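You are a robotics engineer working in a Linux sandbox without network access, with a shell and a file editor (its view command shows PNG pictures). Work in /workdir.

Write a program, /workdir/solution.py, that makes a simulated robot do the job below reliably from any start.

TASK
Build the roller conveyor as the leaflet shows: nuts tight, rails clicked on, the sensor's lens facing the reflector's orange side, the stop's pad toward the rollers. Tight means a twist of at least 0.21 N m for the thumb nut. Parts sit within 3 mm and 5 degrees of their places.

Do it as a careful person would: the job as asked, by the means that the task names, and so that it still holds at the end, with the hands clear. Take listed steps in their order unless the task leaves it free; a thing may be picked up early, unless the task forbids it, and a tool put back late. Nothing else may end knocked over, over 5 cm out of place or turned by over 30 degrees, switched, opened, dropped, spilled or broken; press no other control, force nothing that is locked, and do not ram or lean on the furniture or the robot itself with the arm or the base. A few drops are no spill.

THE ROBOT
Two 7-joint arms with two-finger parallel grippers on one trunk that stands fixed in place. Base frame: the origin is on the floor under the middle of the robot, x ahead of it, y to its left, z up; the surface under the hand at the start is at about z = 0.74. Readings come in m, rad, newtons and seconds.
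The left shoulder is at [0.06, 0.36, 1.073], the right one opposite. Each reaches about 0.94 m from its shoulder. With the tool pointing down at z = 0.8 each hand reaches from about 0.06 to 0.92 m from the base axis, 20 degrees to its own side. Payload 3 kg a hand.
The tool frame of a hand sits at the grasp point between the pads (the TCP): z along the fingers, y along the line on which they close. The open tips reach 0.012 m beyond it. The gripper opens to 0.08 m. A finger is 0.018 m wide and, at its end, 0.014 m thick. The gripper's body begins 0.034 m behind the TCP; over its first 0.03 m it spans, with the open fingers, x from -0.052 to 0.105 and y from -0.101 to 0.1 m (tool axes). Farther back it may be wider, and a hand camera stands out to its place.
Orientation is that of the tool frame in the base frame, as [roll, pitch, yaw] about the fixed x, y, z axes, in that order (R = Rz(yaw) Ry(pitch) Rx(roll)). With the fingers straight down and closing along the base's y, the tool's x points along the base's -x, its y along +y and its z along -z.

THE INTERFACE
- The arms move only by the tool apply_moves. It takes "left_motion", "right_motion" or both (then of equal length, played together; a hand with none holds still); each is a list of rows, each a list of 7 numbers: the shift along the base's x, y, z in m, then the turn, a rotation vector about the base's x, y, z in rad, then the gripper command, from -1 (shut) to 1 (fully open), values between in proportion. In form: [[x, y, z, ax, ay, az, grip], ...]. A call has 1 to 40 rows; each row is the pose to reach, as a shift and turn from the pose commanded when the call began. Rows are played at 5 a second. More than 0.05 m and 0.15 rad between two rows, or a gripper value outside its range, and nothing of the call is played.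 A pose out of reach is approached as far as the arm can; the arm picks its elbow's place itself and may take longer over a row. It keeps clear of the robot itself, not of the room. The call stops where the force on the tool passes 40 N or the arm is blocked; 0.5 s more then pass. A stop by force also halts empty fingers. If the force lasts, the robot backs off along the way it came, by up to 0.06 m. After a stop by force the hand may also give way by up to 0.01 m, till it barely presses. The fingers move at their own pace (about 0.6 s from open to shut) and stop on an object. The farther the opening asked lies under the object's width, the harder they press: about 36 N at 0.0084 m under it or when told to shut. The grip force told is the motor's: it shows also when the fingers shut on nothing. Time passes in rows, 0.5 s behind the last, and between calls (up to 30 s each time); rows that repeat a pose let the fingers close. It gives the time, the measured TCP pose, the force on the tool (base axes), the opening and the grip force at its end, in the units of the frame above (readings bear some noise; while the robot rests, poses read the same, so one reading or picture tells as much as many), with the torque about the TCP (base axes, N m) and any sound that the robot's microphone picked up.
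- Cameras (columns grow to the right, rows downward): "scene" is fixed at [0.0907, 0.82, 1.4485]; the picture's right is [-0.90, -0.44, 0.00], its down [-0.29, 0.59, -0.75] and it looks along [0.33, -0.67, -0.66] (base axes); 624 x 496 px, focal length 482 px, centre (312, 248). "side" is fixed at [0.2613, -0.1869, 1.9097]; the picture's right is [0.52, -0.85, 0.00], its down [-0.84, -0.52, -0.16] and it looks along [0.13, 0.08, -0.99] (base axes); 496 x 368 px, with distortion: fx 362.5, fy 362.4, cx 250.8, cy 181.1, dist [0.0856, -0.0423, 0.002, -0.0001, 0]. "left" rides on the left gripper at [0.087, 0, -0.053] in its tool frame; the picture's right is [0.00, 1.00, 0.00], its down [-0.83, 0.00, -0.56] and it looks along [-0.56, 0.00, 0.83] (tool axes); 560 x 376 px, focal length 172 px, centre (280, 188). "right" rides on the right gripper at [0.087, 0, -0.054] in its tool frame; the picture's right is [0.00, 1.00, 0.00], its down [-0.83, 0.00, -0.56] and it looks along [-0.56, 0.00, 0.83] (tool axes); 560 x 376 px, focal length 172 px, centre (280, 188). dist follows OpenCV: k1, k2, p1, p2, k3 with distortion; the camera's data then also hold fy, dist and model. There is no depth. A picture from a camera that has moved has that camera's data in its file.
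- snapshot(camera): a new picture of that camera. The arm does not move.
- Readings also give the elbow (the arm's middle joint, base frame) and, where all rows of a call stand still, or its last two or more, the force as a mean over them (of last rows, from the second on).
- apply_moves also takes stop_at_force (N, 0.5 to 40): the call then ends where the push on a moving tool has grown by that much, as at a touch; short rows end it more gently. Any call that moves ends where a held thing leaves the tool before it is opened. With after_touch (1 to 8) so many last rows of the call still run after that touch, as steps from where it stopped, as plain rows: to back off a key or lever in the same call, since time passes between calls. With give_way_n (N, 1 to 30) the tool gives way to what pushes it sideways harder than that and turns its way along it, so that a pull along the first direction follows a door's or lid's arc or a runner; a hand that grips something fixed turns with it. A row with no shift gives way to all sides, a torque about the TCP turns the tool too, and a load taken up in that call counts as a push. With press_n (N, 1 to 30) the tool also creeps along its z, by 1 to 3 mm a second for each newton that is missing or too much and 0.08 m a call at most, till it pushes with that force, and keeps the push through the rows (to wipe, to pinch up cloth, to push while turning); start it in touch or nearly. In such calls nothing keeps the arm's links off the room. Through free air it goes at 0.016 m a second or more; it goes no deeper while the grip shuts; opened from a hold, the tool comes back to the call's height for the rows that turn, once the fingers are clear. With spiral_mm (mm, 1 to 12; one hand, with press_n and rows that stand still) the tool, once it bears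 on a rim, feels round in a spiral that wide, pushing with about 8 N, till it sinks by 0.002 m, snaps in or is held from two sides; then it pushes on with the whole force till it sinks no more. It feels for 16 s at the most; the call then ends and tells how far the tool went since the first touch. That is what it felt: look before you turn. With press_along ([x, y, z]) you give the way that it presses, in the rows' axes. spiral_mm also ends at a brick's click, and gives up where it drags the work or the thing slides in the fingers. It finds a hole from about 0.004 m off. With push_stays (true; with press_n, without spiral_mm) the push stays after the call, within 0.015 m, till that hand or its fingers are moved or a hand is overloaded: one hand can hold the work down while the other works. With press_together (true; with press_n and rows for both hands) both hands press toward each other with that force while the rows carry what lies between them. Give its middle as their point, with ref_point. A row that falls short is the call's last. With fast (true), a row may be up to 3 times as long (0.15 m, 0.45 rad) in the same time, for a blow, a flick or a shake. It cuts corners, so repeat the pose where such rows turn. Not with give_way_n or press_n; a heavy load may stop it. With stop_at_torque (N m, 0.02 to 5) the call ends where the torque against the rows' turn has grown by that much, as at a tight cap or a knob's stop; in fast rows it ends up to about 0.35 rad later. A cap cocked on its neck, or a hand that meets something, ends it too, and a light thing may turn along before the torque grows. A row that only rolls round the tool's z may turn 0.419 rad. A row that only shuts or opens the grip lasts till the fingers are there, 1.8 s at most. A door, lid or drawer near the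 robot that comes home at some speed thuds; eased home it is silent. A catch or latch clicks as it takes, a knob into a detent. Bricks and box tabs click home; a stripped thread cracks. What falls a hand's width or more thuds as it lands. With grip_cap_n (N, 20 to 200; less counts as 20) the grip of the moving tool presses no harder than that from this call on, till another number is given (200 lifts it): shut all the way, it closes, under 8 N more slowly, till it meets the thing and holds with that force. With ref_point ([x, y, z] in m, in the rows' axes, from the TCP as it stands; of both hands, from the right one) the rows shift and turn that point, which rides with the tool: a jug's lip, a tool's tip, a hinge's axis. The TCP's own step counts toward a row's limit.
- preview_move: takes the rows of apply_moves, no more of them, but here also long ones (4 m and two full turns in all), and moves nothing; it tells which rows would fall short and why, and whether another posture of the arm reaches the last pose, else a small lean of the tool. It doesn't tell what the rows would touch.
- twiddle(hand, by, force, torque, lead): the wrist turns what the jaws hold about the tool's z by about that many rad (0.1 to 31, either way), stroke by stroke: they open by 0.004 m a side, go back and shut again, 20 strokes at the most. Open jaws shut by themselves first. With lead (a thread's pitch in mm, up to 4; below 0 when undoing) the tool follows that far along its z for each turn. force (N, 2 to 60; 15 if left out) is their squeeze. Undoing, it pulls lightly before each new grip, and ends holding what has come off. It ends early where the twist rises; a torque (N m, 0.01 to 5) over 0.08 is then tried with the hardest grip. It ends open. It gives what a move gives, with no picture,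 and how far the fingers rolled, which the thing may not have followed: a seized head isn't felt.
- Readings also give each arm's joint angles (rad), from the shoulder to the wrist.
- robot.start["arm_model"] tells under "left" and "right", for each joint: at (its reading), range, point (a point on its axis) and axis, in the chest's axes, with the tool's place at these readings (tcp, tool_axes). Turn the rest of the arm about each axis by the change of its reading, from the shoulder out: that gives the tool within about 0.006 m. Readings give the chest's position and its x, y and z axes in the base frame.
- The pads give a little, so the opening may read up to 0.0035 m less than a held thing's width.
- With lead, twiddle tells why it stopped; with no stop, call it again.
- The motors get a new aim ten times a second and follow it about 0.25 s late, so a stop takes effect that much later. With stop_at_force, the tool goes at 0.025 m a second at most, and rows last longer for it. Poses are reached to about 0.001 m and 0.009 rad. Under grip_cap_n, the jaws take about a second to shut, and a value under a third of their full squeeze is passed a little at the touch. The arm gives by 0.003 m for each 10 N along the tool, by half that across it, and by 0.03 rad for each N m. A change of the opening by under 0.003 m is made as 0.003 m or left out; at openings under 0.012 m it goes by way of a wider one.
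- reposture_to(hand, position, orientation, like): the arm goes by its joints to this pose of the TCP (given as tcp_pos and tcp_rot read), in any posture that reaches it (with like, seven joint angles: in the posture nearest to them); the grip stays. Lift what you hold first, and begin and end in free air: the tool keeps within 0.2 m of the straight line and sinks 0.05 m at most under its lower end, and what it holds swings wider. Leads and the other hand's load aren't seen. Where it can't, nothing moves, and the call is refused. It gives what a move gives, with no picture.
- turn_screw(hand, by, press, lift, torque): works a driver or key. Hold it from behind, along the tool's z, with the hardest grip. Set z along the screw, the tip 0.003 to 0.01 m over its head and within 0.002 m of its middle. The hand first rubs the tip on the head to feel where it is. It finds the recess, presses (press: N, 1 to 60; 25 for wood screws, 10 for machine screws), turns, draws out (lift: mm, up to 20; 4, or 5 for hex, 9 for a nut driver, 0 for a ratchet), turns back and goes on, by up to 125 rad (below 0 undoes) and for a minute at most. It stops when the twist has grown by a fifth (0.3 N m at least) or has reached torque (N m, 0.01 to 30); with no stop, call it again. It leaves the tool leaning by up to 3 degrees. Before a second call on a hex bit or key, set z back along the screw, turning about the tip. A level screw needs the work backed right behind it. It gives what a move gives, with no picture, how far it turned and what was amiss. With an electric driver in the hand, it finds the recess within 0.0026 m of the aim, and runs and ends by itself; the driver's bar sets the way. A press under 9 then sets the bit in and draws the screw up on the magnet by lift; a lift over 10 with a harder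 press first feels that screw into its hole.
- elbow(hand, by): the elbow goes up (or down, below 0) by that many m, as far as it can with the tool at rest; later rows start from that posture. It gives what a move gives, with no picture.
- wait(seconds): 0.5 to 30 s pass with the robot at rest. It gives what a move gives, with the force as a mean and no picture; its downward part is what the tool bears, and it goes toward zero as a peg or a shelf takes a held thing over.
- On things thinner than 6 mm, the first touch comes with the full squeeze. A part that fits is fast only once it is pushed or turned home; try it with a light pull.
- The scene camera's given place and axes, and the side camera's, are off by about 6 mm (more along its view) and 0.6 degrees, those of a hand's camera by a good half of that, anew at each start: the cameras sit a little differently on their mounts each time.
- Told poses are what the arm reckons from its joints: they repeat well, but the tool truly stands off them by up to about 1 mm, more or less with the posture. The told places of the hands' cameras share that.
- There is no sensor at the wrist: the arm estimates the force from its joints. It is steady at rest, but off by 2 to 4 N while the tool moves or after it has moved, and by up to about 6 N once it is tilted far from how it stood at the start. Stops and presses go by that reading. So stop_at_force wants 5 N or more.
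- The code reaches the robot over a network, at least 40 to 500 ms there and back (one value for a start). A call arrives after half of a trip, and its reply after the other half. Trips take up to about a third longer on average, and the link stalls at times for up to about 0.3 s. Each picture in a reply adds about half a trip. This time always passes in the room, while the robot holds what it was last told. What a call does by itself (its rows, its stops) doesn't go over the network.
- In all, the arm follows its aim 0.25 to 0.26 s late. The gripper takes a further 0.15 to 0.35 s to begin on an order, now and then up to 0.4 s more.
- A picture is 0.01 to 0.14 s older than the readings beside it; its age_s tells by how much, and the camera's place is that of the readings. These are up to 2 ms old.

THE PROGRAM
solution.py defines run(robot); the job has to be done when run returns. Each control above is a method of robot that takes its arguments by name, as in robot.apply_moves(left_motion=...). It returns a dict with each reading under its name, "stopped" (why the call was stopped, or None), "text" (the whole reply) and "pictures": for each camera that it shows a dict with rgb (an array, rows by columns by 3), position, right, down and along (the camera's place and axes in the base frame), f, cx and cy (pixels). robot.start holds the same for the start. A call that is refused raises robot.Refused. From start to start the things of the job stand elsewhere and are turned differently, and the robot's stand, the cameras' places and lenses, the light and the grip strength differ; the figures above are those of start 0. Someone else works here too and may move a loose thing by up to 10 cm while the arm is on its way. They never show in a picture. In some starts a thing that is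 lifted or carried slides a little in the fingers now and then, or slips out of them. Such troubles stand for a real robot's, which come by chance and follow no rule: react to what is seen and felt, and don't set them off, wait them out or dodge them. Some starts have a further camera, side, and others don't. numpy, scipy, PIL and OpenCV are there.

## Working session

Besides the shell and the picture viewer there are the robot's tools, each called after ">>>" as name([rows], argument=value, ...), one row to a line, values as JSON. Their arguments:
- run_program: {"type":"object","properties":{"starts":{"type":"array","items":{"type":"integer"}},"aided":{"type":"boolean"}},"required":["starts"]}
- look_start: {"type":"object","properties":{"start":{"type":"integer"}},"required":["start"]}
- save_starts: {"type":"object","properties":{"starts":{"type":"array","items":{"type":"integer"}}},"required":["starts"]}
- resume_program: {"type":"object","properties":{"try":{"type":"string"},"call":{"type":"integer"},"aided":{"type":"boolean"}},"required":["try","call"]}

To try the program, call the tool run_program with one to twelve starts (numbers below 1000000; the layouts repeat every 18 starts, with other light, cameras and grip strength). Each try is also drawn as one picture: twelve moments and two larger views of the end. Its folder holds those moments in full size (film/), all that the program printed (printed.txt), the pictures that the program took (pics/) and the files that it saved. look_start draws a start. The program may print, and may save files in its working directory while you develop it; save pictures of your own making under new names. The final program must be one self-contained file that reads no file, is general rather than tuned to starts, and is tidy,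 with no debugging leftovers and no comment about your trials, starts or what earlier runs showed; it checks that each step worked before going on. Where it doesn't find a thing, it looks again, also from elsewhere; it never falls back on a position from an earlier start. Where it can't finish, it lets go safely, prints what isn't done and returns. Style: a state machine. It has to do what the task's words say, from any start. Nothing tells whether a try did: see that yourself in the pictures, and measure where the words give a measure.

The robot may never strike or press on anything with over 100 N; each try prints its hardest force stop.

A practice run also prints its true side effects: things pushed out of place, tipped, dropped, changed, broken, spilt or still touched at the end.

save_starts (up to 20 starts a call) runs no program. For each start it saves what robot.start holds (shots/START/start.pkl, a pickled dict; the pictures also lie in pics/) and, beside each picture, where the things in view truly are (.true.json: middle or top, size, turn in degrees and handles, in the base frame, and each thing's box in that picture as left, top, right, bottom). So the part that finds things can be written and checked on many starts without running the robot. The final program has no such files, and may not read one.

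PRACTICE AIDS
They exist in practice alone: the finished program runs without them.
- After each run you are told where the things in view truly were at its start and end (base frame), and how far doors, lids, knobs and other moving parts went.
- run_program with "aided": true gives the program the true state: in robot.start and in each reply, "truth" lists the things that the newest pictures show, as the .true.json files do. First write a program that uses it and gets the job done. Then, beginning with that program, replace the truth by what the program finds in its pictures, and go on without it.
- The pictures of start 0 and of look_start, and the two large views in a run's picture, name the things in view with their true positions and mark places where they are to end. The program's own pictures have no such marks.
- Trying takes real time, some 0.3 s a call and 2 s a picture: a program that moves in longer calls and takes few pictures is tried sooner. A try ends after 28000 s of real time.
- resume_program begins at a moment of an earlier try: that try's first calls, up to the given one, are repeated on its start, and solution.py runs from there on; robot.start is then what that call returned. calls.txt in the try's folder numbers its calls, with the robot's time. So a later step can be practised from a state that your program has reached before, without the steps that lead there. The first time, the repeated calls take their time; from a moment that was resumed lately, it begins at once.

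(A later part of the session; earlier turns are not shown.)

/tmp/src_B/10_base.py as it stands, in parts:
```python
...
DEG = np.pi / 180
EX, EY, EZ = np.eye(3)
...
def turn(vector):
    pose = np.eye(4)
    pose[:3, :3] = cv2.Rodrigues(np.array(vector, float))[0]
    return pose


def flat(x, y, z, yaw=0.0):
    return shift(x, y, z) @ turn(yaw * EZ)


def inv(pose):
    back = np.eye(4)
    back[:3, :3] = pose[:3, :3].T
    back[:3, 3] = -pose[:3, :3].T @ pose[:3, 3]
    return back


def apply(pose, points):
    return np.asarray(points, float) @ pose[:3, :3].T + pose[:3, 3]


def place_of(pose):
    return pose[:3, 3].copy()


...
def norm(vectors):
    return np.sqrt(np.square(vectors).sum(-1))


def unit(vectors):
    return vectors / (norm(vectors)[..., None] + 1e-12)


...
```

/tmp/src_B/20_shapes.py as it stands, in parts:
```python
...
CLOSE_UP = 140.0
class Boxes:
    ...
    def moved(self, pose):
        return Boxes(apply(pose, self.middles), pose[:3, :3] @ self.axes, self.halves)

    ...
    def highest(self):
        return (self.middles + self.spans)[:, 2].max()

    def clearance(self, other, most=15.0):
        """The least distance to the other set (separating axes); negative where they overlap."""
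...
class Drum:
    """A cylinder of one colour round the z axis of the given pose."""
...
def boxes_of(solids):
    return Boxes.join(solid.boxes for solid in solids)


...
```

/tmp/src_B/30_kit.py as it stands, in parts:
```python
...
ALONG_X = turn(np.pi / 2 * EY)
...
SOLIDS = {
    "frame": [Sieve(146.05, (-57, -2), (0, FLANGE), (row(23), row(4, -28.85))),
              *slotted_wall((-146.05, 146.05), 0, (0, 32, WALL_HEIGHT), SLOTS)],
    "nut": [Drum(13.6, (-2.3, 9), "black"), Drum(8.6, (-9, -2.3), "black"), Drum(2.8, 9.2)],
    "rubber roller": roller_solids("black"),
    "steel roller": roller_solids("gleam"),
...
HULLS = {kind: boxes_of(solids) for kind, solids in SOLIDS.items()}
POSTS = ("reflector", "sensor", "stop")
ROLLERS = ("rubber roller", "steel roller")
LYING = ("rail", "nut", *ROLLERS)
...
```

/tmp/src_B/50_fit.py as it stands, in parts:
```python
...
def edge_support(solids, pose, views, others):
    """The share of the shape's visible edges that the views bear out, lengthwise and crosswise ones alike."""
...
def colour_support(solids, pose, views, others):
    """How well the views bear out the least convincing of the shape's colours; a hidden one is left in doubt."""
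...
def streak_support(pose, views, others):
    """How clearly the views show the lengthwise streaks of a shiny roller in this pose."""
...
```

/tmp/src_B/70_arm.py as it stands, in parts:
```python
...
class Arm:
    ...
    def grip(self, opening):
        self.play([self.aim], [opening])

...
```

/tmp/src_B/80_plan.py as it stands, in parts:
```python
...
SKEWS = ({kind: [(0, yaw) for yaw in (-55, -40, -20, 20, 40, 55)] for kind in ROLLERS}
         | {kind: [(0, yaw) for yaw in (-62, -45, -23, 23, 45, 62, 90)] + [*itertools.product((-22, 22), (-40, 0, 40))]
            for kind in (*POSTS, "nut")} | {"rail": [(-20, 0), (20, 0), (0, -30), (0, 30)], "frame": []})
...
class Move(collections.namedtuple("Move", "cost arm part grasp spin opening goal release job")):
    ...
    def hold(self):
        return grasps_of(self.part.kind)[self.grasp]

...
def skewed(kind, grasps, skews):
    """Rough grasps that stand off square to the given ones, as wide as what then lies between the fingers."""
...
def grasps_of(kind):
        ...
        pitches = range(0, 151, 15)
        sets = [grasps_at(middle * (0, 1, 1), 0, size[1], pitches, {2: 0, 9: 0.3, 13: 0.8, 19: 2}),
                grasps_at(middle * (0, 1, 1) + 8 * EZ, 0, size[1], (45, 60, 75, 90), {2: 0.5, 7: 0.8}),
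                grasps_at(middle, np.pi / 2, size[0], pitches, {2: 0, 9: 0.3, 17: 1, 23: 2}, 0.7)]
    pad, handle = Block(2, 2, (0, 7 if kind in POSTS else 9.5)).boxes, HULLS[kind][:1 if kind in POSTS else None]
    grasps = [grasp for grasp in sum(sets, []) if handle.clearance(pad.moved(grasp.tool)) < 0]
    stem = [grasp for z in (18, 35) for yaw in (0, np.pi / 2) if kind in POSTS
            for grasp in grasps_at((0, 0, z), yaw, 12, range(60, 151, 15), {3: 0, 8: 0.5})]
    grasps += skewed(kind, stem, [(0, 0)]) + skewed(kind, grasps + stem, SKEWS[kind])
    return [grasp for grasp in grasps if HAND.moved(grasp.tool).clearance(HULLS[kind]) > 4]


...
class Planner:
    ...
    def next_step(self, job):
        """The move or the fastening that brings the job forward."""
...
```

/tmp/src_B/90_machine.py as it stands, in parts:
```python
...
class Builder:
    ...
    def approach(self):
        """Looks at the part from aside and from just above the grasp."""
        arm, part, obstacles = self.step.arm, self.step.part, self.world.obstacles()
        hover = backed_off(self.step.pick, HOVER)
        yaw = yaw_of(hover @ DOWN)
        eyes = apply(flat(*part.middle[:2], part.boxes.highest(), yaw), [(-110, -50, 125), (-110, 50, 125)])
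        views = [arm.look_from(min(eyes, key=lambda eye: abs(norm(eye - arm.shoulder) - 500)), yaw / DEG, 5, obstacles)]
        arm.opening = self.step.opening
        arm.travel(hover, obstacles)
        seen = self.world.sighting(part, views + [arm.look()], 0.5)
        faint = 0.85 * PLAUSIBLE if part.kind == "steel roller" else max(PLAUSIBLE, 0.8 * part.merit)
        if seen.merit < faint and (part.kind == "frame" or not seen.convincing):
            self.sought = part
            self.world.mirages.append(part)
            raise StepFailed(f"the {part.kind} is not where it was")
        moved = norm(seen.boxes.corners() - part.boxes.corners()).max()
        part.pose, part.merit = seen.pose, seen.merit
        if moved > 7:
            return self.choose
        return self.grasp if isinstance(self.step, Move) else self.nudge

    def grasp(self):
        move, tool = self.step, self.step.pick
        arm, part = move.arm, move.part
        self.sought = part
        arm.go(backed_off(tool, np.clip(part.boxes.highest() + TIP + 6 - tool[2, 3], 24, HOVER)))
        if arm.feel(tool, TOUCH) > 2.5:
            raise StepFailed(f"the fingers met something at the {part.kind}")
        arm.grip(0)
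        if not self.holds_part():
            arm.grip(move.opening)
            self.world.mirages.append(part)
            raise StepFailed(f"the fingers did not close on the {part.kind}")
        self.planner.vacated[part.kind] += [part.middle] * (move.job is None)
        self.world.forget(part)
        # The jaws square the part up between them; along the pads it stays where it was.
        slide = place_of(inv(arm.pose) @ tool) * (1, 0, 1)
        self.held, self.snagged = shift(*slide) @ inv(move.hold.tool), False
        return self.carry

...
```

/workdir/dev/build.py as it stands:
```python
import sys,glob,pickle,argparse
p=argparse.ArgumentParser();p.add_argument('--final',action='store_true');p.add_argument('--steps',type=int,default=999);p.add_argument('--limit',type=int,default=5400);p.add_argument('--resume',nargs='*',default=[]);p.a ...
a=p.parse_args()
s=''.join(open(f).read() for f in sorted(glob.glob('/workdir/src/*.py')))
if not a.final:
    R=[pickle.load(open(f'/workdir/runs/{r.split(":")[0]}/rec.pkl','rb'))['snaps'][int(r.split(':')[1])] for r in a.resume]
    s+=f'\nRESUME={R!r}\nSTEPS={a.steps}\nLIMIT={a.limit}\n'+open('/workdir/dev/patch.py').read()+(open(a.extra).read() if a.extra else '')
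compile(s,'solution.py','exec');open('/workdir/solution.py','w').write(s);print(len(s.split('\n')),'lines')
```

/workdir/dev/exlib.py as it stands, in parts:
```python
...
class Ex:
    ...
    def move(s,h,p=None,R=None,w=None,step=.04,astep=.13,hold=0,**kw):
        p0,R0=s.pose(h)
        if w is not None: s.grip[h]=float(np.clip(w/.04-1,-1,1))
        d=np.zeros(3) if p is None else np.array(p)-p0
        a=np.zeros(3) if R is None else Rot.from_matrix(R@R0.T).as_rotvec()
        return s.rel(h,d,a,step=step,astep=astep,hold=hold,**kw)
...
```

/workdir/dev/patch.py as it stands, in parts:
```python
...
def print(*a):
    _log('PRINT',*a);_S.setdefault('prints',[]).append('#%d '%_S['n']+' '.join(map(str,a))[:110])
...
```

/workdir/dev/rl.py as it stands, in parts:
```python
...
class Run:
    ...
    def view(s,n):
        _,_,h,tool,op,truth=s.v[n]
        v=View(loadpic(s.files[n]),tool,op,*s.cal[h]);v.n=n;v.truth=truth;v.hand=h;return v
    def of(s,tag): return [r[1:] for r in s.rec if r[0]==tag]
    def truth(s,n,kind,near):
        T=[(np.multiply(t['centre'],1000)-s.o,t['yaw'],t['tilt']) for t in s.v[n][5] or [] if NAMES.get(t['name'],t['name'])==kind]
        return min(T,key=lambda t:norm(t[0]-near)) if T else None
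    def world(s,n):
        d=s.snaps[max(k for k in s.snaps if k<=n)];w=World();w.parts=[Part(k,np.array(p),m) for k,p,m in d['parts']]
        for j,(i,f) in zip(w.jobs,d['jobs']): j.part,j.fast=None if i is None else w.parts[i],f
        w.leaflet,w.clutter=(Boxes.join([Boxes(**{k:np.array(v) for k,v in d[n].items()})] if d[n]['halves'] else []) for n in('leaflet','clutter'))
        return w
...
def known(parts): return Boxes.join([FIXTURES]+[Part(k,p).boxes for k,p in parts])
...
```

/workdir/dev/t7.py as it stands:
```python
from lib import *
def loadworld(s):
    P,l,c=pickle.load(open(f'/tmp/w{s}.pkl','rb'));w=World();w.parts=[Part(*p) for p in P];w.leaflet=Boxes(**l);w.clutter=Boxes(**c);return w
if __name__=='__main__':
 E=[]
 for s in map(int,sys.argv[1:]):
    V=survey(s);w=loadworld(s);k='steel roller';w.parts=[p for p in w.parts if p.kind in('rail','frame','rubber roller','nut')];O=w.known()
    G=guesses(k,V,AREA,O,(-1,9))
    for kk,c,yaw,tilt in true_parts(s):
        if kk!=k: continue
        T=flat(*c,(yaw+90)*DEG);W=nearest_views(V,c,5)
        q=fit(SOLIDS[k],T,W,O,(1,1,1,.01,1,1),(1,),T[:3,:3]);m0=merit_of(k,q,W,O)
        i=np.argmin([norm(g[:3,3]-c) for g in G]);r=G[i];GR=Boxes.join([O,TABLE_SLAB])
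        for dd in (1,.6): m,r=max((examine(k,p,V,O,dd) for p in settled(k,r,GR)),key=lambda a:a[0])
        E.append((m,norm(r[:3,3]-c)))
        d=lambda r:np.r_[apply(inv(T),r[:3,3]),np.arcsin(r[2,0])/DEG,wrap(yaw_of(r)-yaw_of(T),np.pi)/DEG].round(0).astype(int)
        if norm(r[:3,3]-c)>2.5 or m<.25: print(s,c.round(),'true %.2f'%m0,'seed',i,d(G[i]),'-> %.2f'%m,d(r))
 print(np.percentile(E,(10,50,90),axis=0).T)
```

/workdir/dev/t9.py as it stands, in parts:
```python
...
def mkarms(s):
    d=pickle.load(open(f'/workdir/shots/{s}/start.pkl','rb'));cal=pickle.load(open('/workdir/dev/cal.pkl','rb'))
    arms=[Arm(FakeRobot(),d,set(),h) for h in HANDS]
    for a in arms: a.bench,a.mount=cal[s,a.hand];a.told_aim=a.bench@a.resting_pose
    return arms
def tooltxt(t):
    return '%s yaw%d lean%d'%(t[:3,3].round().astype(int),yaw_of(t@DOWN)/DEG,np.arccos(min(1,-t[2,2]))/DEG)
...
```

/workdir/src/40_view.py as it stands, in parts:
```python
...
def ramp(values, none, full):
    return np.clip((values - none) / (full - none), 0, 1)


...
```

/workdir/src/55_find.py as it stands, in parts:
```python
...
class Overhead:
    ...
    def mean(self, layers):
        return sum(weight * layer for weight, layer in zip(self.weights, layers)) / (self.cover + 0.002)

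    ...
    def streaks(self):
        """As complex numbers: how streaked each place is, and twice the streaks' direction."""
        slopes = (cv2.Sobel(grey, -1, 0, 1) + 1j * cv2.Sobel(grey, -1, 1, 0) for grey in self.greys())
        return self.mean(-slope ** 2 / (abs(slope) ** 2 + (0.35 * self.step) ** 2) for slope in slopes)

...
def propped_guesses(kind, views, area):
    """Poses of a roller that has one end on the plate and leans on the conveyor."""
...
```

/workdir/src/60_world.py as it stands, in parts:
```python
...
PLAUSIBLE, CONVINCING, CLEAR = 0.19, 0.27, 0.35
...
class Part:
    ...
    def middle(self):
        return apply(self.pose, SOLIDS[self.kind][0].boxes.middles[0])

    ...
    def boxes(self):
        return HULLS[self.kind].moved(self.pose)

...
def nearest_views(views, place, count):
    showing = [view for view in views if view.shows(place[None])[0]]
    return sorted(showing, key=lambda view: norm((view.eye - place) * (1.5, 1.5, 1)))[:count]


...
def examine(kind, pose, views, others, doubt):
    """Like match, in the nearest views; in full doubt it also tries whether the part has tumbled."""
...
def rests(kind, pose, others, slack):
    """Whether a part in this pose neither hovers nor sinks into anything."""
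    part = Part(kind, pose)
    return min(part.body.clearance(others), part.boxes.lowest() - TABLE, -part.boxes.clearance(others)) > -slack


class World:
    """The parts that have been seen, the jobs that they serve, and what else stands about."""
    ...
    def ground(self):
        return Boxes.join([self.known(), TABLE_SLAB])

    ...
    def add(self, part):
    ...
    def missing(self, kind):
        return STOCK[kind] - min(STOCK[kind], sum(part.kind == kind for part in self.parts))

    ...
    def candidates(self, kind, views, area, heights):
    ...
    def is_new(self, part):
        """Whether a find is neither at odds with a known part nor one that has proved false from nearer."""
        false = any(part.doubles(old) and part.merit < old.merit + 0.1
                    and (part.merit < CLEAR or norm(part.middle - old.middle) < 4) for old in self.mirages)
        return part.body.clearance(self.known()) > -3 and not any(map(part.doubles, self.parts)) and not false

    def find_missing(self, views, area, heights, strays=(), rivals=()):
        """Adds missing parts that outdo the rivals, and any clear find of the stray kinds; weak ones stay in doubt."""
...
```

```bash
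cd /workdir; sed -n '/GYM DROP steel roller \[-31.7/,$p' runs/037_start3/log.txt | grep -v "^\.\. choose" | grep -vE "feel|missing \{\}|align" | sed -E 's/ +/ /g; s/\[ /[/g; s/ d \[[^]]*\]//; s/ yaw.*//; s/ roller//g' | awk '!/^ sight/ || /\[-?[0-9]\.[0-9]? (5|6)[0-9]/' | cut -c1-140 | head -60; cat dev/t15.py; cat dev/rl.py
```

```text
GYM DROP steel [-31.7 66.8 85.2] y15.7 t10.0
PRINT carry: GYM drop
 > recover #489
 > search #490
 missing {'steel': 1} 14s
 > search_table #497
 found steel m0.43 [1.3 61.3 32.5] y163.0 t23.1 terr[3.3 -0.7 3.2]
PRINT choose: no way found for the steel in slot 6
 > recover #511
== #514 t1079 steel in slot 6 | steel fit left [-21.2 66.2 55.3] y-20.2 t12.9 34 -> [-30. 52.5 61.6] y-0.0 t14.0 24 cost 6.3 6s
 sight steel [516, 518] m0.04 [-0.8 60.8 32.1] y159.2 t24.8 terr[1.2 -1.2 2.8]
PRINT approach: the steel is not where it was
 > recover #518
 > search #519
 sight steel [521, 523, 525] m0.08 [6. 59.4 33.2] y162.1 t25.4 terr[8. -2.6 3.9]
 found steel m0.20 [-152.5 -31.2 2.8] y93.1 t1.2 terr[-150.5 -93.2 -26.5]
 missing {'steel': 1} 12s
 > search_table #531
 found steel m0.21 [230.2 -5.7 -2.2] y94.0 t0.3 terr[134.2 -71.7 -15.5]
 found steel m0.19 [232.4 141.7 -2.5] y94.0 t0.8 terr[136.4 75.7 -15.8]
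 missing {'steel': 1} 6s
 found steel m0.36 [-2.4 63.5 28.3] y164.8 t33.9 terr[-0.4 1.5 -1. ]
== #575 t1228 steel in slot 6 | steel fit right [-23.3 67.5 55.7] y-20.1 t9.6 25 -> [-32.9 52.5 60.5] y-0.0 t28.0 24 cost 8.6 5s
 sight steel [577, 579] m0.12 [-2.4 61.5 30.7] y162.6 t31.8 terr[-0.4 -0.5 1.4]
PRINT approach: the steel is not where it was
 > recover #579
 > search #580
 sight steel [583, 585, 587] m0.22 [-0.9 61.6 29.3] y162.3 t31.5 terr[1.1 -0.4 -0. ]
 missing {'steel': 1} 13s
 > search_table #587
 missing {'steel': 1} 15s
 found steel m0.20 [232.1 -124.4 -2.3] y93.4 t0.8 terr[74.1 33.6 -1.6]
 missing {'steel': 1} 6s
PRINT GYM SKIP steel in slot 6
== #622 t1370 steel in slot 5 | steel fit left [97.7 67. 22.4] y-25.5 t10.1 34 -> [-0. 17.5 59.5] y-0.0 t0.0 24 cost 2.5 3s
 grip w18.6 g 41.7
GYM DROP steel [67.2 29.2 82.1] y-155.8 t0.0
PRINT carry: GYM drop
 > recover #634
 > search #635
 found steel m0.41 [-2.5 59.3 34.5] y161.5 t34.6 terr[-0.5 -1.7 5.2]
== #644 t1408 steel in slot 5 | steel fit left [-13.3 59.6 54.5] y155.2 t14.3 34 -> [-19.9 19.4 60.4] y-177.5 t29.6 32 cost 5.0 5s
 sight steel [647, 649] m0.34 [4.4 58.2 31.9] y161.1 t36.5 terr[6.4 -2.8 2.6]
 > unwind #649
 REPOSTURE
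== #654 t1450 steel in slot 5 | steel fit left [-13.7 61.2 56.8] y156.3 t25.9 34 -> [-29.4 19.2 59.1] y-178.8 t17.1 32 cost 4.0 2s
 sight steel [657, 659] m0.36 [5.9 57.4 32. ] y161.4 t35.1 terr[7.9 -3.6 2.7]
PRINT grasp: the fingers did not close on the steel
 > recover #663
 > search #664
 sight steel [667, 669, 671] m0.07 [4.3 59.4 30.4] y169.0 t28.8 terr[6.3 -2.6 1.1]
 found steel m0.28 [108.3 37.2 11.4] y19.1 t12.8 terr[8.3 2.2 -1.9]
 found steel m0.45 [100.3 34.6 13. ] y16.7 t0.6 terr[0.3 -0.4 -0.3]
== #678 t1499 steel in slot 5 | steel fit left [124.6 41.9 19.5] y-163.3 t13.4 34 -> [25.3 18.7 56.2] y-178.8 t17.1 24 cost 2.3 3s
 grip w18.9 g 42.1
 > inspect #694
 > retire #707
PRINT The conveyor is built.
# replay local searches: all candidates of lying kinds with truth errors
from rl import *
def allfinds(r,ns,area,heights,parts,kinds):
    V=[r.view(n) for n in ns];w=r.world(max(ns[0],min(r.snaps)));w.parts=[Part(*p) for p in parts];out=[]
    for j in w.jobs: j.part=None
    for kind in kinds:
        miss=w.missing(kind)
        for m,q in w.candidates(kind,V,area,heights):
            p=Part(kind,q,m)
            if m>PLAUSIBLE and w.is_new(p):
                T=[t for n in ns if (t:=r.truth(n,kind,p.middle))];e=min([norm(t[0]-p.middle) for t in T],default=999)
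                w.parts.append(p);out.append('%s/%d %.2f%s%s'%(kind[:3],miss,m,'' if e<6 else ' FALSE(%d)'%e,np.int32(p.middle) if e>=6 else ''))
    return out
if __name__=='__main__':
  for r in runs(*sys.argv[1:]):
    seen=0
    for ns,area,heights,parts in r.of('find'):
        if len(ns)==3 and seen<5: seen+=1;print(r.name,ns[0],*allfinds(r,ns,area,heights,parts,LYING),sep=' | ',flush=True)
from lib import *
class Run:
    def __init__(s,name):
        s.dir=glob.glob('/workdir/runs/'+name.replace('_','_start'))[0];s.name=name
        d=pickle.load(open(s.dir+'/rec.pkl','rb'));s.rec,s.cal,s.snaps=d['rec'],d['cal'],d['snaps']
        s.v={r[1]:r for r in s.rec if r[0]=='view'};s.start=int(name.split('_')[1]);s.o=np.array((*PLATES[s.start%18],752.7))
        s.files=dict(zip(s.v,sorted(glob.glob(s.dir+'/pics/*.png'),key=lambda f:int(os.path.basename(f).split('_')[0]))[-len(s.v):]))
    @functools.lru_cache(maxsize=40)
    def view(s,n):
        _,_,h,tool,op,truth=s.v[n]
        v=View(loadpic(s.files[n]),tool,op,*s.cal[h]);v.n=n;v.truth=truth;v.hand=h;return v
    def of(s,tag): return [r[1:] for r in s.rec if r[0]==tag]
    def truth(s,n,kind,near):
        T=[(np.multiply(t['centre'],1000)-s.o,t['yaw'],t['tilt']) for t in s.v[n][5] or [] if NAMES.get(t['name'],t['name'])==kind]
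        return min(T,key=lambda t:norm(t[0]-near)) if T else None
    def world(s,n):
        d=s.snaps[max(k for k in s.snaps if k<=n)];w=World();w.parts=[Part(k,np.array(p),m) for k,p,m in d['parts']]
        for j,(i,f) in zip(w.jobs,d['jobs']): j.part,j.fast=None if i is None else w.parts[i],f
        w.leaflet,w.clutter=(Boxes.join([Boxes(**{k:np.array(v) for k,v in d[n].items()})] if d[n]['halves'] else []) for n in('leaflet','clutter'))
        return w
def runs(*batches): return [Run(os.path.basename(os.path.dirname(f)).replace('_start','_')) for b in batches for f in sorted(glob.glob(f'/workdir/runs/{b}_start*/rec.pkl'))]
def known(parts): return Boxes.join([FIXTURES]+[Part(k,p).boxes for k,p in parts])
CENTRE={'frame':(0,-27.5,26),'sensor':(2.5,0,42),'reflector':(0,0,42),'stop':(3,0,35)}
def gd(a,b): return gap_between(a,b)/(1,1,1,DEG,DEG,DEG)
```

```bash
cd /workdir; sed -n '/^def edge_support/,$p' src/50_fit.py; cat dev/pv.py; sed -n '/def watches/,/^$/p;/def shows/,/^$/p' src/40_view.py
```

```text
def edge_support(solids, pose, views, others):
    """The share of the shape's visible edges that the views bear out, lengthwise and crosswise ones alike."""
    borne, total = np.full(7, 0.4), np.full(7, 2.0)
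    for line in outlines(solids, pose, views, others) + hole_marks(solids, pose, views, others):
        offsets, worth = line.matches(1)
        slack = np.maximum(0.7 * line.scale, 0.8)[:, None]
        borne += np.bincount(line.group, line.weight * (worth * np.exp(-0.5 * (offsets / slack) ** 2)).max(1), 7)
        total += np.bincount(line.group, line.weight, 7)
    return np.exp(np.average(np.log(borne / total), weights=np.sqrt(total - 1.99)))


def colour_support(solids, pose, views, others):
    """How well the views bear out the least convincing of the shape's colours; a hidden one is left in doubt."""
    own = boxes_of(solids).moved(pose)
    colour = np.repeat([solid.colour for solid in solids], [len(solid.boxes.halves) for solid in solids])
    tally = {name: np.array([12.0, 20.0]) for name in (set(colour) - {"metal"}) or {"metal"}}
    for view in views:
        corners = np.clip(view.project(own.corners().reshape(-1, 3)), 0, view.rgb.shape[1::-1])
        size = np.ptp(corners, axis=0)
        pixels = corners.min(0) + size * level_grid((0.02, 0.02), (1, 1), 0, 0.04).reshape(-1, 3)[:, :2]
        rays = view.rays(pixels + np.array([[[1.5, 0]], [[-0.75, 1.3]], [[-0.75, -1.3]]]))
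        entries = np.array([own.entries(view.eye, bundle) for bundle in rays])
        names, distance = colour[entries.argmin(1)], entries.min(1)
        inner = np.flatnonzero(np.isfinite(distance).all(0) & (names == names[0]).all(0))
        inner = inner[np.ptp(distance[:, inner], axis=0) < 5 * distance[0, inner] / view.focal]
        surface = view.eye + rays[0, inner] * distance[0, inner, None]
        seen = inner[view.shows(surface) & ~others.hide(surface, view.eye)]
        for name in tally:
            values = sample(view.colours[name], pixels[seen][names[0, seen] == name])
            tally[name] += np.array([values.sum(), len(values)]) * min(size.prod() / len(pixels), 6)
    return min(matched / area for matched, area in tally.values())


def streak_support(pose, views, others):
    """How clearly the views show the lengthwise streaks of a shiny roller in this pose."""
    borne, total = 0.2, 0.4
    for view in views:
        side = unit(np.cross(apply(inv(pose), view.eye), EX))
        along, across = np.meshgrid(np.arange(-31.5, 32, 1.5), np.arange(-7.5, 8, 1.5))
        skin = apply(pose, np.stack([along, across, np.sqrt(100 - across ** 2)], -1) @ [EX, side, np.cross(EX, side)])
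        hidden = others.hide((skin + 14 * unit(view.eye - skin)).reshape(-1, 3), view.eye).reshape(along.shape)
        shown = (view.shows(skin) & ~hidden).all(0)
        if shown.sum() > 9:
            grey = sample(view.grey, view.project(skin[:, shown])) / view.white.mean()
            streaks, specks = abs(grey[3:] - grey[:-3]).mean(), abs(grey[:, 3:] - grey[:, :-3]).mean()
            # From very near, the roller mirrors the things round it as specks.
            close = norm(view.eye - place_of(pose)) < CLOSE_UP
            borne += shown.mean() * ramp(streaks / (specks + 0.04), 1, 2 if close else 4)
            total += shown.mean()
    return min(1, 1.15 * borne / total)
# usage: pv.py run cols zoom n...
from rl import *
r=Run(sys.argv[1]);z=float(sys.argv[3])
save(chunks([r.view(int(n)).rgb[:, 90:470] for n in sys.argv[4:]],int(sys.argv[2])),scale=z)
    def shows(self, points):
        return (sample(self.open, self.project(points)) > 0.9) & (self.depth(points) > 15)

    def watches(self, place, others):
        """Whether the place is near and in plain sight."""
        return norm(place - self.eye) < 290 and self.shows(place[None])[0] and not others.hide(place[None], self.eye)[0]
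```

```bash
cd /workdir/dev; python3 pv.py 037_3 3 1.2 516 518 521 577 579 583; ls -t ../v | head -1
```

```text
a.png
```

View /workdir/v/a.png

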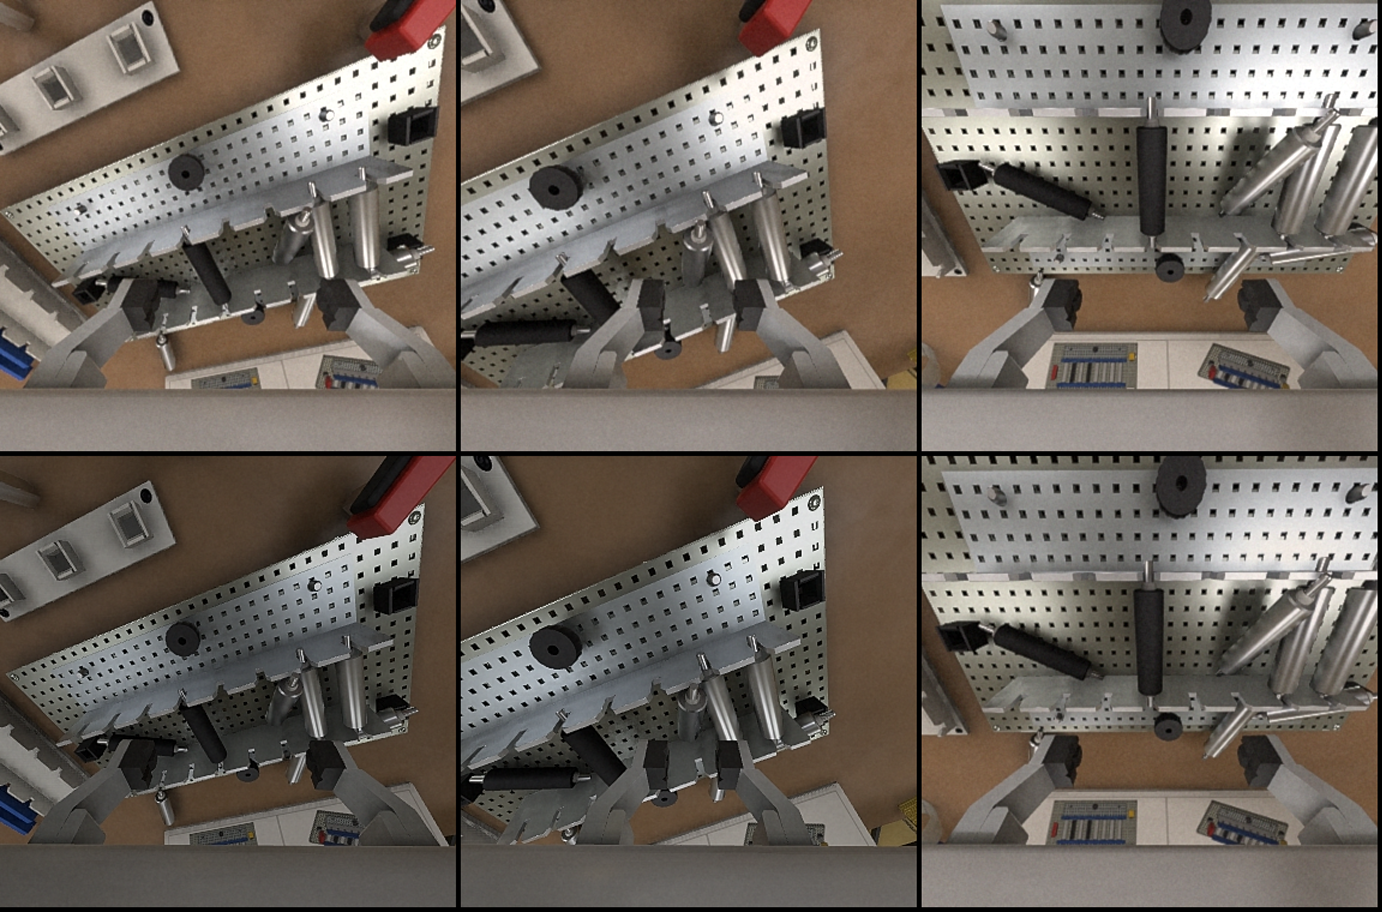

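```bash
cd /workdir; cp -r src /tmp/src_C0; python3 - <<'E'
def sub(p,a,b):
    s=open('src/'+p).read();assert s.count(a)==1,(p,a);open('src/'+p,'w').write(s.replace(a,b))
sub('50_fit.py','''        side = unit(np.cross(apply(inv(pose), view.eye), EX))
''','''        broadside = np.cross(unit(apply(inv(pose), view.eye)), EX)
        side = unit(broadside)
''')
sub('50_fit.py','''            # From very near, the roller mirrors the things round it as specks.
            close = norm(view.eye - place_of(pose)) < CLOSE_UP
            borne += shown.mean() * ramp(streaks / (specks + 0.04), 1, 2 if close else 4)
            total += shown.mean()
''','''            # From very near, the roller mirrors the things round it as specks; seen end on, it shows no streaks.
            close, weight = norm(view.eye - place_of(pose)) < CLOSE_UP, shown.mean() * ramp(norm(broadside), 0.35, 0.55)
            borne += weight * ramp(streaks / (specks + 0.04), 1, 2 if close else 4)
            total += weight
''')
sub('30_kit.py','''POSTS = ("reflector", "sensor", "stop")
''','''ROLLER_END = boxes_of([Drum(10, (4, 37.4), pose=ALONG_X)] + SOLIDS["steel roller"][3:])
POSTS = ("reflector", "sensor", "stop")
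''')
sub('60_world.py','''    """Whether a part in this pose neither hovers nor sinks into anything."""
    part = Part(kind, pose)
''','''    """Whether a part in this pose neither hovers nor sinks into anything; a propped one bears on both its ends."""
    part = Part(kind, pose)
    if part.propped and any(ROLLER_END.moved(pose @ turn(flip * EZ)).clearance(others, 2 * slack) >= 2 * slack
                            for flip in (0, np.pi)):
        return False
''')
sub('80_plan.py','''    grasps += skewed(kind, stem, [(0, 0)]) + skewed(kind, grasps + stem, SKEWS[kind])
''','''    crosswise = [grasp for grasp in grasps if grasp.width < 70]
    grasps += skewed(kind, stem, [(0, 0)]) + skewed(kind, crosswise + stem, SKEWS[kind])
''')
sub('90_machine.py','''            arm.grip(move.opening)
            self.world.mirages.append(part)
''','''            arm.grip(move.opening)
            self.world.mirages += [part] * (not move.hold.rough)
''')
sub('90_machine.py','''        eyes = apply(flat(*part.middle[:2], part.boxes.highest(), yaw), [(-110, -50, 125), (-110, 50, 125)])
''','''        x, y = (-40, 115) if part.propped else (-110, 50)
        eyes = apply(flat(*part.middle[:2], part.boxes.highest(), yaw), [(x, -y, 125), (x, y, 125)])
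''')
E
awk 'length>120 {print FILENAME": "FNR}' src/*.py; head -12 dev/lib.py | cut -c1-200
cat > dev/t55.py <<'E'
# replay the searches for missing rollers
from rl import *
for spec in sys.argv[1:]:
    name,lo,hi=spec.split(':');r=Run(name)
    for ns,area,heights,parts in r.of('find'):
        if not int(lo)<=ns[-1]<=int(hi): continue
        V=[r.view(n) for n in ns];w=r.world(max(ns[0],min(r.snaps)));w.parts=[]
        for j in w.jobs: j.part=None
        for p in parts: w.add(Part(*p))
        out=[];t=time.time()
        for kind in ROLLERS:
            if not w.missing(kind): continue
            for m,q in w.candidates(kind,V,area,heights):
                p=Part(kind,q,m)
                if m>PLAUSIBLE and w.is_new(p) and len(out)<3:
                    T=[x for n in ns if (x:=r.truth(n,kind,p.middle))];e=min([norm(x[0]-p.middle) for x in T],default=999)
                    w.parts.append(p);out.append('%s %.2f %s t%d e%d%s'%(kind[:3],m,np.int32(p.middle),np.arcsin(abs(q[2,0]))/DEG,e,' FALSE'*(e>9)))
        print(name,ns[0],len(ns),'%.0fs'%(time.time()-t),*out,sep=' | ',flush=True)
E
cd dev; export OMP_NUM_THREADS=1; (timeout 200 python3 t55.py 037_14:358:440 037_14:576:640 > /tmp/a.txt 2>&1 &  timeout 200 python3 t55.py 037_3:490:530 037_3:580:590 037_3:635:672 037_13:150:400 > /tmp/b.txt 2>&1; wait); sed -E 's/ +/ /g' /tmp/a.txt /tmp/b.txt
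```

```text
import os;os.environ["OPENBLAS_NUM_THREADS"]="1"
import glob,os,sys,json,pickle,time
from PIL import Image
for _f in sorted(glob.glob('/workdir/src/*.py')):
    exec(compile(open(_f).read(),_f,'exec'),globals())
from ds import *
from truths import truth
np.set_printoptions(precision=2,suppress=True,linewidth=200)
PLATES=[(500,-30),(600,-30),(600,20),(700,70),(650,-30),(650,70),(550,120),(500,120),(600,170),(600,120),(550,170),(700,-30),(600,70),(500,20),(650,-30),(650,120),(550,120),(500,70)]
def loadpic(path):
    p=json.load(open(path.replace('.png','.json')));p['rgb']=np.array(Image.open(path).convert('RGB'));return p
def nominal(s,h):
Traceback (most recent call last):
 File "/workdir/dev/t55.py", line 17, in <module>
 w.parts.append(p);out.append('%s %.2f %s t%d e%d%s'%(kind[:3],m,np.int32(p.middle),np.arcsin(abs(q[2,0]))/DEG,e,' FALSE'*(e>9)))
 ~~~~~~~~^^~~~~
TypeError: can't multiply sequence by non-int of type 'numpy.bool'
Traceback (most recent call last):
 File "/workdir/dev/t55.py", line 17, in <module>
 w.parts.append(p);out.append('%s %.2f %s t%d e%d%s'%(kind[:3],m,np.int32(p.middle),np.arcsin(abs(q[2,0]))/DEG,e,' FALSE'*(e>9)))
 ~~~~~~~~^^~~~~
TypeError: can't multiply sequence by non-int of type 'numpy.bool'
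```

```bash
cd /workdir/dev; sed -i "s/' FALSE'\*(e>9)/' FALSE'*bool(e>9)/" t55.py; export OMP_NUM_THREADS=1; (timeout 200 python3 t55.py 037_14:358:440 037_14:576:640 > /tmp/a.txt 2>&1 &  timeout 200 python3 t55.py 037_3:490:530 037_3:580:590 037_3:635:672 037_13:150:400 > /tmp/b.txt 2>&1; wait); sed -E 's/ +/ /g' /tmp/a.txt /tmp/b.txt
```

```text
037_14 | 361 | 3 | 13s | ste 0.20 [213 -69 -2] t0 e31 FALSE | ste 0.19 [ 0 -35 9] t0 e132 FALSE
037_14 | 367 | 3 | 9s | ste 0.21 [225 76 -2] t0 e133 FALSE
037_14 | 373 | 3 | 0s
037_14 | 379 | 3 | 12s | ste 0.19 [ 214 -155 -2] t0 e107 FALSE
037_14 | 385 | 3 | 8s | ste 0.23 [ 69 -316 3] t0 e101 FALSE | ste 0.20 [221 -10 -2] t0 e53 FALSE
037_14 | 391 | 3 | 12s | ste 0.29 [ 3 104 53] t0 e25 FALSE | ste 0.26 [225 107 -2] t0 e149 FALSE | ste 0.23 [85 65 25] t27 e0
037_14 | 398 | 3 | 12s
037_14 | 404 | 7 | 15s
037_14 | 419 | 3 | 12s | ste 0.19 [ -4 -113 53] t0 e136 FALSE
037_14 | 425 | 3 | 11s | ste 0.19 [ 68 -57 13] t0 e120 FALSE
037_14 | 431 | 3 | 15s | ste 0.23 [223 73 -2] t0 e130 FALSE | ste 0.22 [ 210 -177 -2] t0 e127 FALSE | ste 0.20 [ -6 -17 53] t0 e126 FALSE
037_14 | 572 | 3 | 12s
037_14 | 578 | 7 | 18s | ste 0.26 [224 70 -2] t0 e128 FALSE | ste 0.22 [ 215 -149 -2] t0 e101 FALSE | ste 0.19 [-155 -104 3] t0 e209 FALSE
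037_14 | 592 | 3 | 7s | ste 0.21 [89 93 16] t7 e30 FALSE
037_14 | 598 | 3 | 14s | ste 0.30 [-44 49 60] t1 e63 FALSE
037_14 | 604 | 3 | 12s
037_3 | 493 | 3 | 17s | rub 0.31 [ 5 98 14] t7 e118 FALSE | rub 0.27 [ 11 -104 16] t14 e8
037_3 | 499 | 7 | 20s | rub 0.42 [ 16 -107 9] t0 e0 | ste 0.43 [ 1 61 32] t23 e4 | ste 0.21 [230 140 -2] t0 e154 FALSE
037_3 | 521 | 3 | 16s | rub 0.39 [ 16 -107 10] t0 e0 | rub 0.29 [-4 98 9] t0 e119 FALSE | ste 0.20 [-152 -31 2] t1 e178 FALSE
037_3 | 583 | 3 | 17s | rub 0.28 [-4 98 11] t2 e119 FALSE | ste 0.25 [-155 -30 3] t0 e181 FALSE | ste 0.19 [-1 58 34] t34 e6
037_3 | 637 | 3 | 21s | rub 0.44 [ 16 -106 10] t1 e0 | rub 0.25 [ 6 107 9] t0 e128 FALSE | ste 0.42 [-2 59 34] t34 e5
037_3 | 667 | 3 | 17s | rub 0.24 [ 3 102 9] t0 e121 FALSE | rub 0.24 [ 6 -100 19] t13 e14 FALSE | ste 0.28 [108 37 11] t12 e8
037_13 | 181 | 3 | 4s | rub 0.58 [ 29 -14 44] t55 e0
037_13 | 223 | 3 | 0s
037_13 | 257 | 3 | 13s | ste 0.39 [146 -46 -1] t0 e1 | ste 0.21 [ 0 -9 9] t0 e151 FALSE | ste 0.19 [ 0 -107 9] t0 e159 FALSE
037_13 | 294 | 3 | 13s | ste 0.42 [-104 86 12] t11 e0 | ste 0.20 [68 67 11] t0 e91 FALSE
037_13 | 330 | 3 | 14s | ste 0.38 [ 2 35 25] t26 e0 | ste 0.20 [-43 36 59] t0 e57 FALSE
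037_13 | 365 | 3 | 13s | ste 0.46 [-82 32 29] t36 e0
```

```bash
cd /workdir/dev; cat > t56.py <<'E'
from rl import *
def P(x,y,z,yaw,sl): return flat(x,y,z,yaw*DEG)@turn(-sl*DEG*EY)
for name,q,firsts in (('037_14',P(85,65,26.3,195,27),(361,367,592,404,578)),('037_3',P(-2,62,29.3,163,33),(493,521,583,637))):
    r=Run(name)
    for ns,area,heights,parts in r.of('find'):
        if ns[0] not in firsts or len(ns)>7: continue
        V=[r.view(n) for n in ns];w=r.world(ns[0]);w.parts=[]
        for j in w.jobs: j.part=None
        for p in parts: w.add(Part(*p))
        k='steel roller';o=w.known();m,p=examine(k,q,V,o,0.4);W=nearest_views(V,q[:3,3],5)
        built=np.clip(area,(-115,-175),(115,175));g=w.ground()
        G=propped_guesses(k,nearest_views(V,np.r_[built.mean(0),0],4),built);G2=[x for x in G if rests(k,x,g,8)]
        def d(x): return max(norm(apply(x,(s*37,0,0))-apply(q,(s*37,0,0))) for s in(-1,1))
        print(name,ns[0],'m%.2f e%.2f c%.2f s%.2f'%(m,edge_support(SOLIDS[k],p,W,o),colour_support(SOLIDS[k],p,W,o),streak_support(p,W,o)),'err%.1f'%d(p),'rests',rests(k,p,g,3),'guess',[int(d(x)) for x in G2[:14]],'best of all',[(i,int(d(x))) for i,x in enumerate(G) if d(x)<14][:4],flush=True)
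E
timeout 250 python3 t56.py; python3 pv.py 037_14 3 1.0 361 363 365 367 369 371
```

```text
037_14 361 m0.15 e0.35 c0.96 s0.42 err2.3 rests True guess [102, 121, 85, 69, 100, 78, 113, 115, 103, 106, 104, 168, 94, 126] best of all []
037_14 367 m0.40 e0.41 c0.97 s0.98 err2.1 rests True guess [273, 276, 57, 41, 30, 63, 100, 26, 51, 100, 53, 22, 117, 269] best of all [(38, 5), (40, 12), (42, 10), (50, 9)]
037_14 404 m0.17 e0.27 c0.97 s0.65 err2.7 rests True guess [268, 178, 268, 264, 264, 175, 158, 263, 176, 178, 199, 214, 275, 279] best of all []
037_14 578 m0.22 e0.37 c0.96 s0.60 err2.4 rests True guess [154, 99, 154, 103, 152, 100, 132, 155, 107, 43, 95, 61, 138, 192] best of all []
037_14 592 m0.09 e0.20 c0.60 s0.57 err0.0 rests True guess [204, 202] best of all []
037_3 493 m0.17 e0.34 c0.93 s0.51 err1.6 rests True guess [138, 198, 180, 152, 173, 167, 188, 124, 192, 219, 185, 192, 87, 173] best of all []
037_3 521 m0.19 e0.32 c0.91 s0.63 err1.7 rests True guess [94, 97, 199, 177, 112, 170, 187, 16, 199, 198, 158, 112, 106, 197] best of all []
037_3 583 m0.23 e0.37 c0.91 s0.64 err1.9 rests True guess [101, 110, 193, 11, 192, 22, 119, 107, 120, 115, 124, 196, 188, 199] best of all [(60, 11)]
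037_3 637 m0.41 e0.43 c0.97 s0.99 err1.4 rests True guess [109, 7, 11, 18, 17, 9, 9, 19, 170, 25, 16, 11, 171, 27] best of all [(21, 7), (31, 11), (38, 9), (40, 9)]
```

View /workdir/v/a.png

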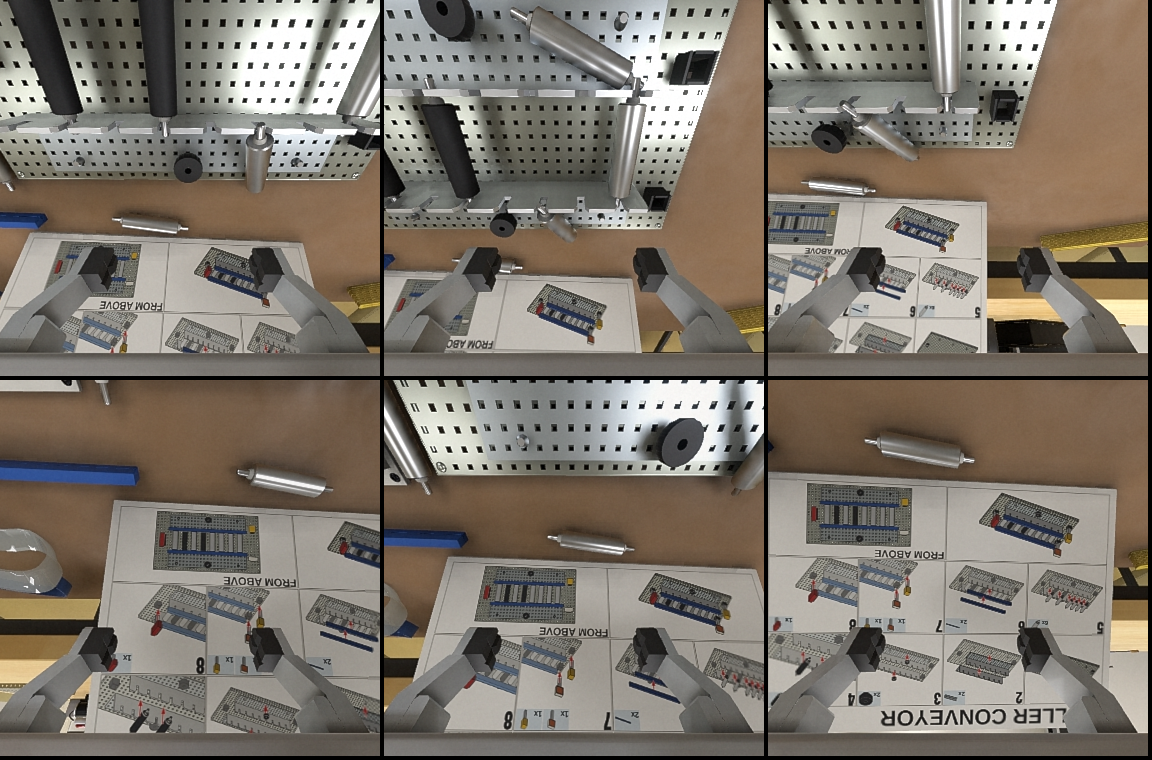

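```bash
cd /workdir/dev; cat > t57.py <<'E'
from rl import *
for name in sys.argv[1:]:
    r=Run(name);ns,area,heights,parts=r.of('find')[0]
    V=[r.view(n) for n in ns];w0=r.world(min(r.snaps));w=World();w.leaflet=w0.leaflet
    w.parts=[p for p in w0.parts if p.kind not in ROLLERS];w.find_missing(V,area,heights);out=[]
    for p in w.parts:
        if p.kind in ROLLERS:
            e=min([norm(x[0]-p.middle) for n in ns if (x:=r.truth(n,p.kind,p.middle))],default=-1);out.append('%s%.2f/%.0f'%(p.kind[0],p.merit,e))
    print(name,*out,flush=True)
E
cat > t58.py <<'E'
from t9 import *
from rl import Run
r=Run('037_3');d=r.snaps[249];w=World();w.leaflet=loadworld(3).leaflet
for k,p,m in d['parts']: w.add(Part(k,np.array(p),m))
for j in w.jobs: j.fast=True
P=Planner(w,mkarms(3))
for _ in range(5):
    try: st=P.next_step(w.jobs[5]);print(type(st).__name__,st.part.kind,st.arm.hand,tooltxt(st.pick),st.opening,st.cost,getattr(st,'way',''));break
    except StepFailed as e: print(e)
E
ls -d ../runs/030_*/rec.pkl | head -12 | sed -E 's/.*runs.//; s/_start/_/; s/.rec.pkl//' | tr '\n' ' '; echo
export OMP_NUM_THREADS=1; (timeout 220 python3 t57.py 037_3 037_7 037_9 037_10 037_13 037_14 > /tmp/a.txt 2>&1 & (timeout 100 python3 t58.py; timeout 130 python3 t57.py $(ls -d ../runs/030_*/rec.pkl | head -5 | sed -E 's/.*runs.//; s/_start/_/; s/.rec.pkl//')) > /tmp/b.txt 2>&1; wait); cat /tmp/a.txt /tmp/b.txt
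```

```text
030_37 030_41 030_43 030_44 030_45 030_52 
037_3 r0.55/1 r0.53/1 s0.52/1 s0.45/1 s0.45/1 s0.43/0 s0.34/1 s0.28/1
037_7 r0.54/1 r0.49/1 s0.46/1 s0.44/1 s0.41/1 s0.39/0 s0.38/1 s0.32/1
037_9 r0.49/0 r0.47/1 s0.46/1 s0.43/1 s0.41/1 s0.38/0 s0.34/1 s0.29/0
037_10 r0.46/1 r0.44/1 s0.44/0 s0.42/0 s0.39/1 s0.35/1 s0.31/1 s0.27/2
037_13 r0.52/1 r0.49/1 s0.45/1 s0.42/0 s0.42/1 s0.38/1 s0.34/2 s0.24/2
037_14 r0.53/1 r0.42/1 s0.48/1 s0.42/0 s0.39/1 s0.36/1 s0.36/1 s0.34/1
no way found for the rubber roller in slot 2
Move rubber roller left [  20 -109   22] yaw12 lean0 80 7.510829110638067 
030_37 r0.56/2 r0.46/1 s0.52/1 s0.50/1 s0.42/1 s0.39/1 s0.37/1 s0.29/2
030_41 r0.55/1 r0.51/1 s0.49/1 s0.44/1 s0.37/0 s0.34/1 s0.33/1 s0.31/1
030_43 r0.50/1 r0.46/2 s0.46/0 s0.39/1 s0.38/1 s0.38/1 s0.35/0 s0.27/0
030_44 r0.54/1 r0.48/1 s0.44/1 s0.40/1 s0.39/0 s0.39/1 s0.35/1 s0.30/1
030_45 r0.54/1 r0.53/1 s0.46/0 s0.46/1 s0.45/0 s0.44/1 s0.39/0 s0.35/2
```

```bash
cd /workdir; python3 dev/build.py --final; cp solution.py dev/final_C.py; rm -rf /tmp/src_C; cp -r src /tmp/src_C; md5sum solution.py; grep -nE "DEV ONLY|pickle|truth|GYM|open\(" solution.py; awk 'length>120 {print FNR}' solution.py; python3 -m pyflakes solution.py 2>/dev/null | head
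```

```text
2509 lines
0c581c43f5a16f64bf6fa21e8b20ae1d  solution.py
```

```bash
cd /workdir; md5sum solution.py dev/final_C.py; ls -d runs/03[7-9]* 
```

```text
0c581c43f5a16f64bf6fa21e8b20ae1d  solution.py
0c581c43f5a16f64bf6fa21e8b20ae1d  dev/final_C.py
runs/037_start10
runs/037_start13
runs/037_start14
runs/037_start3
runs/037_start7
runs/037_start9
```

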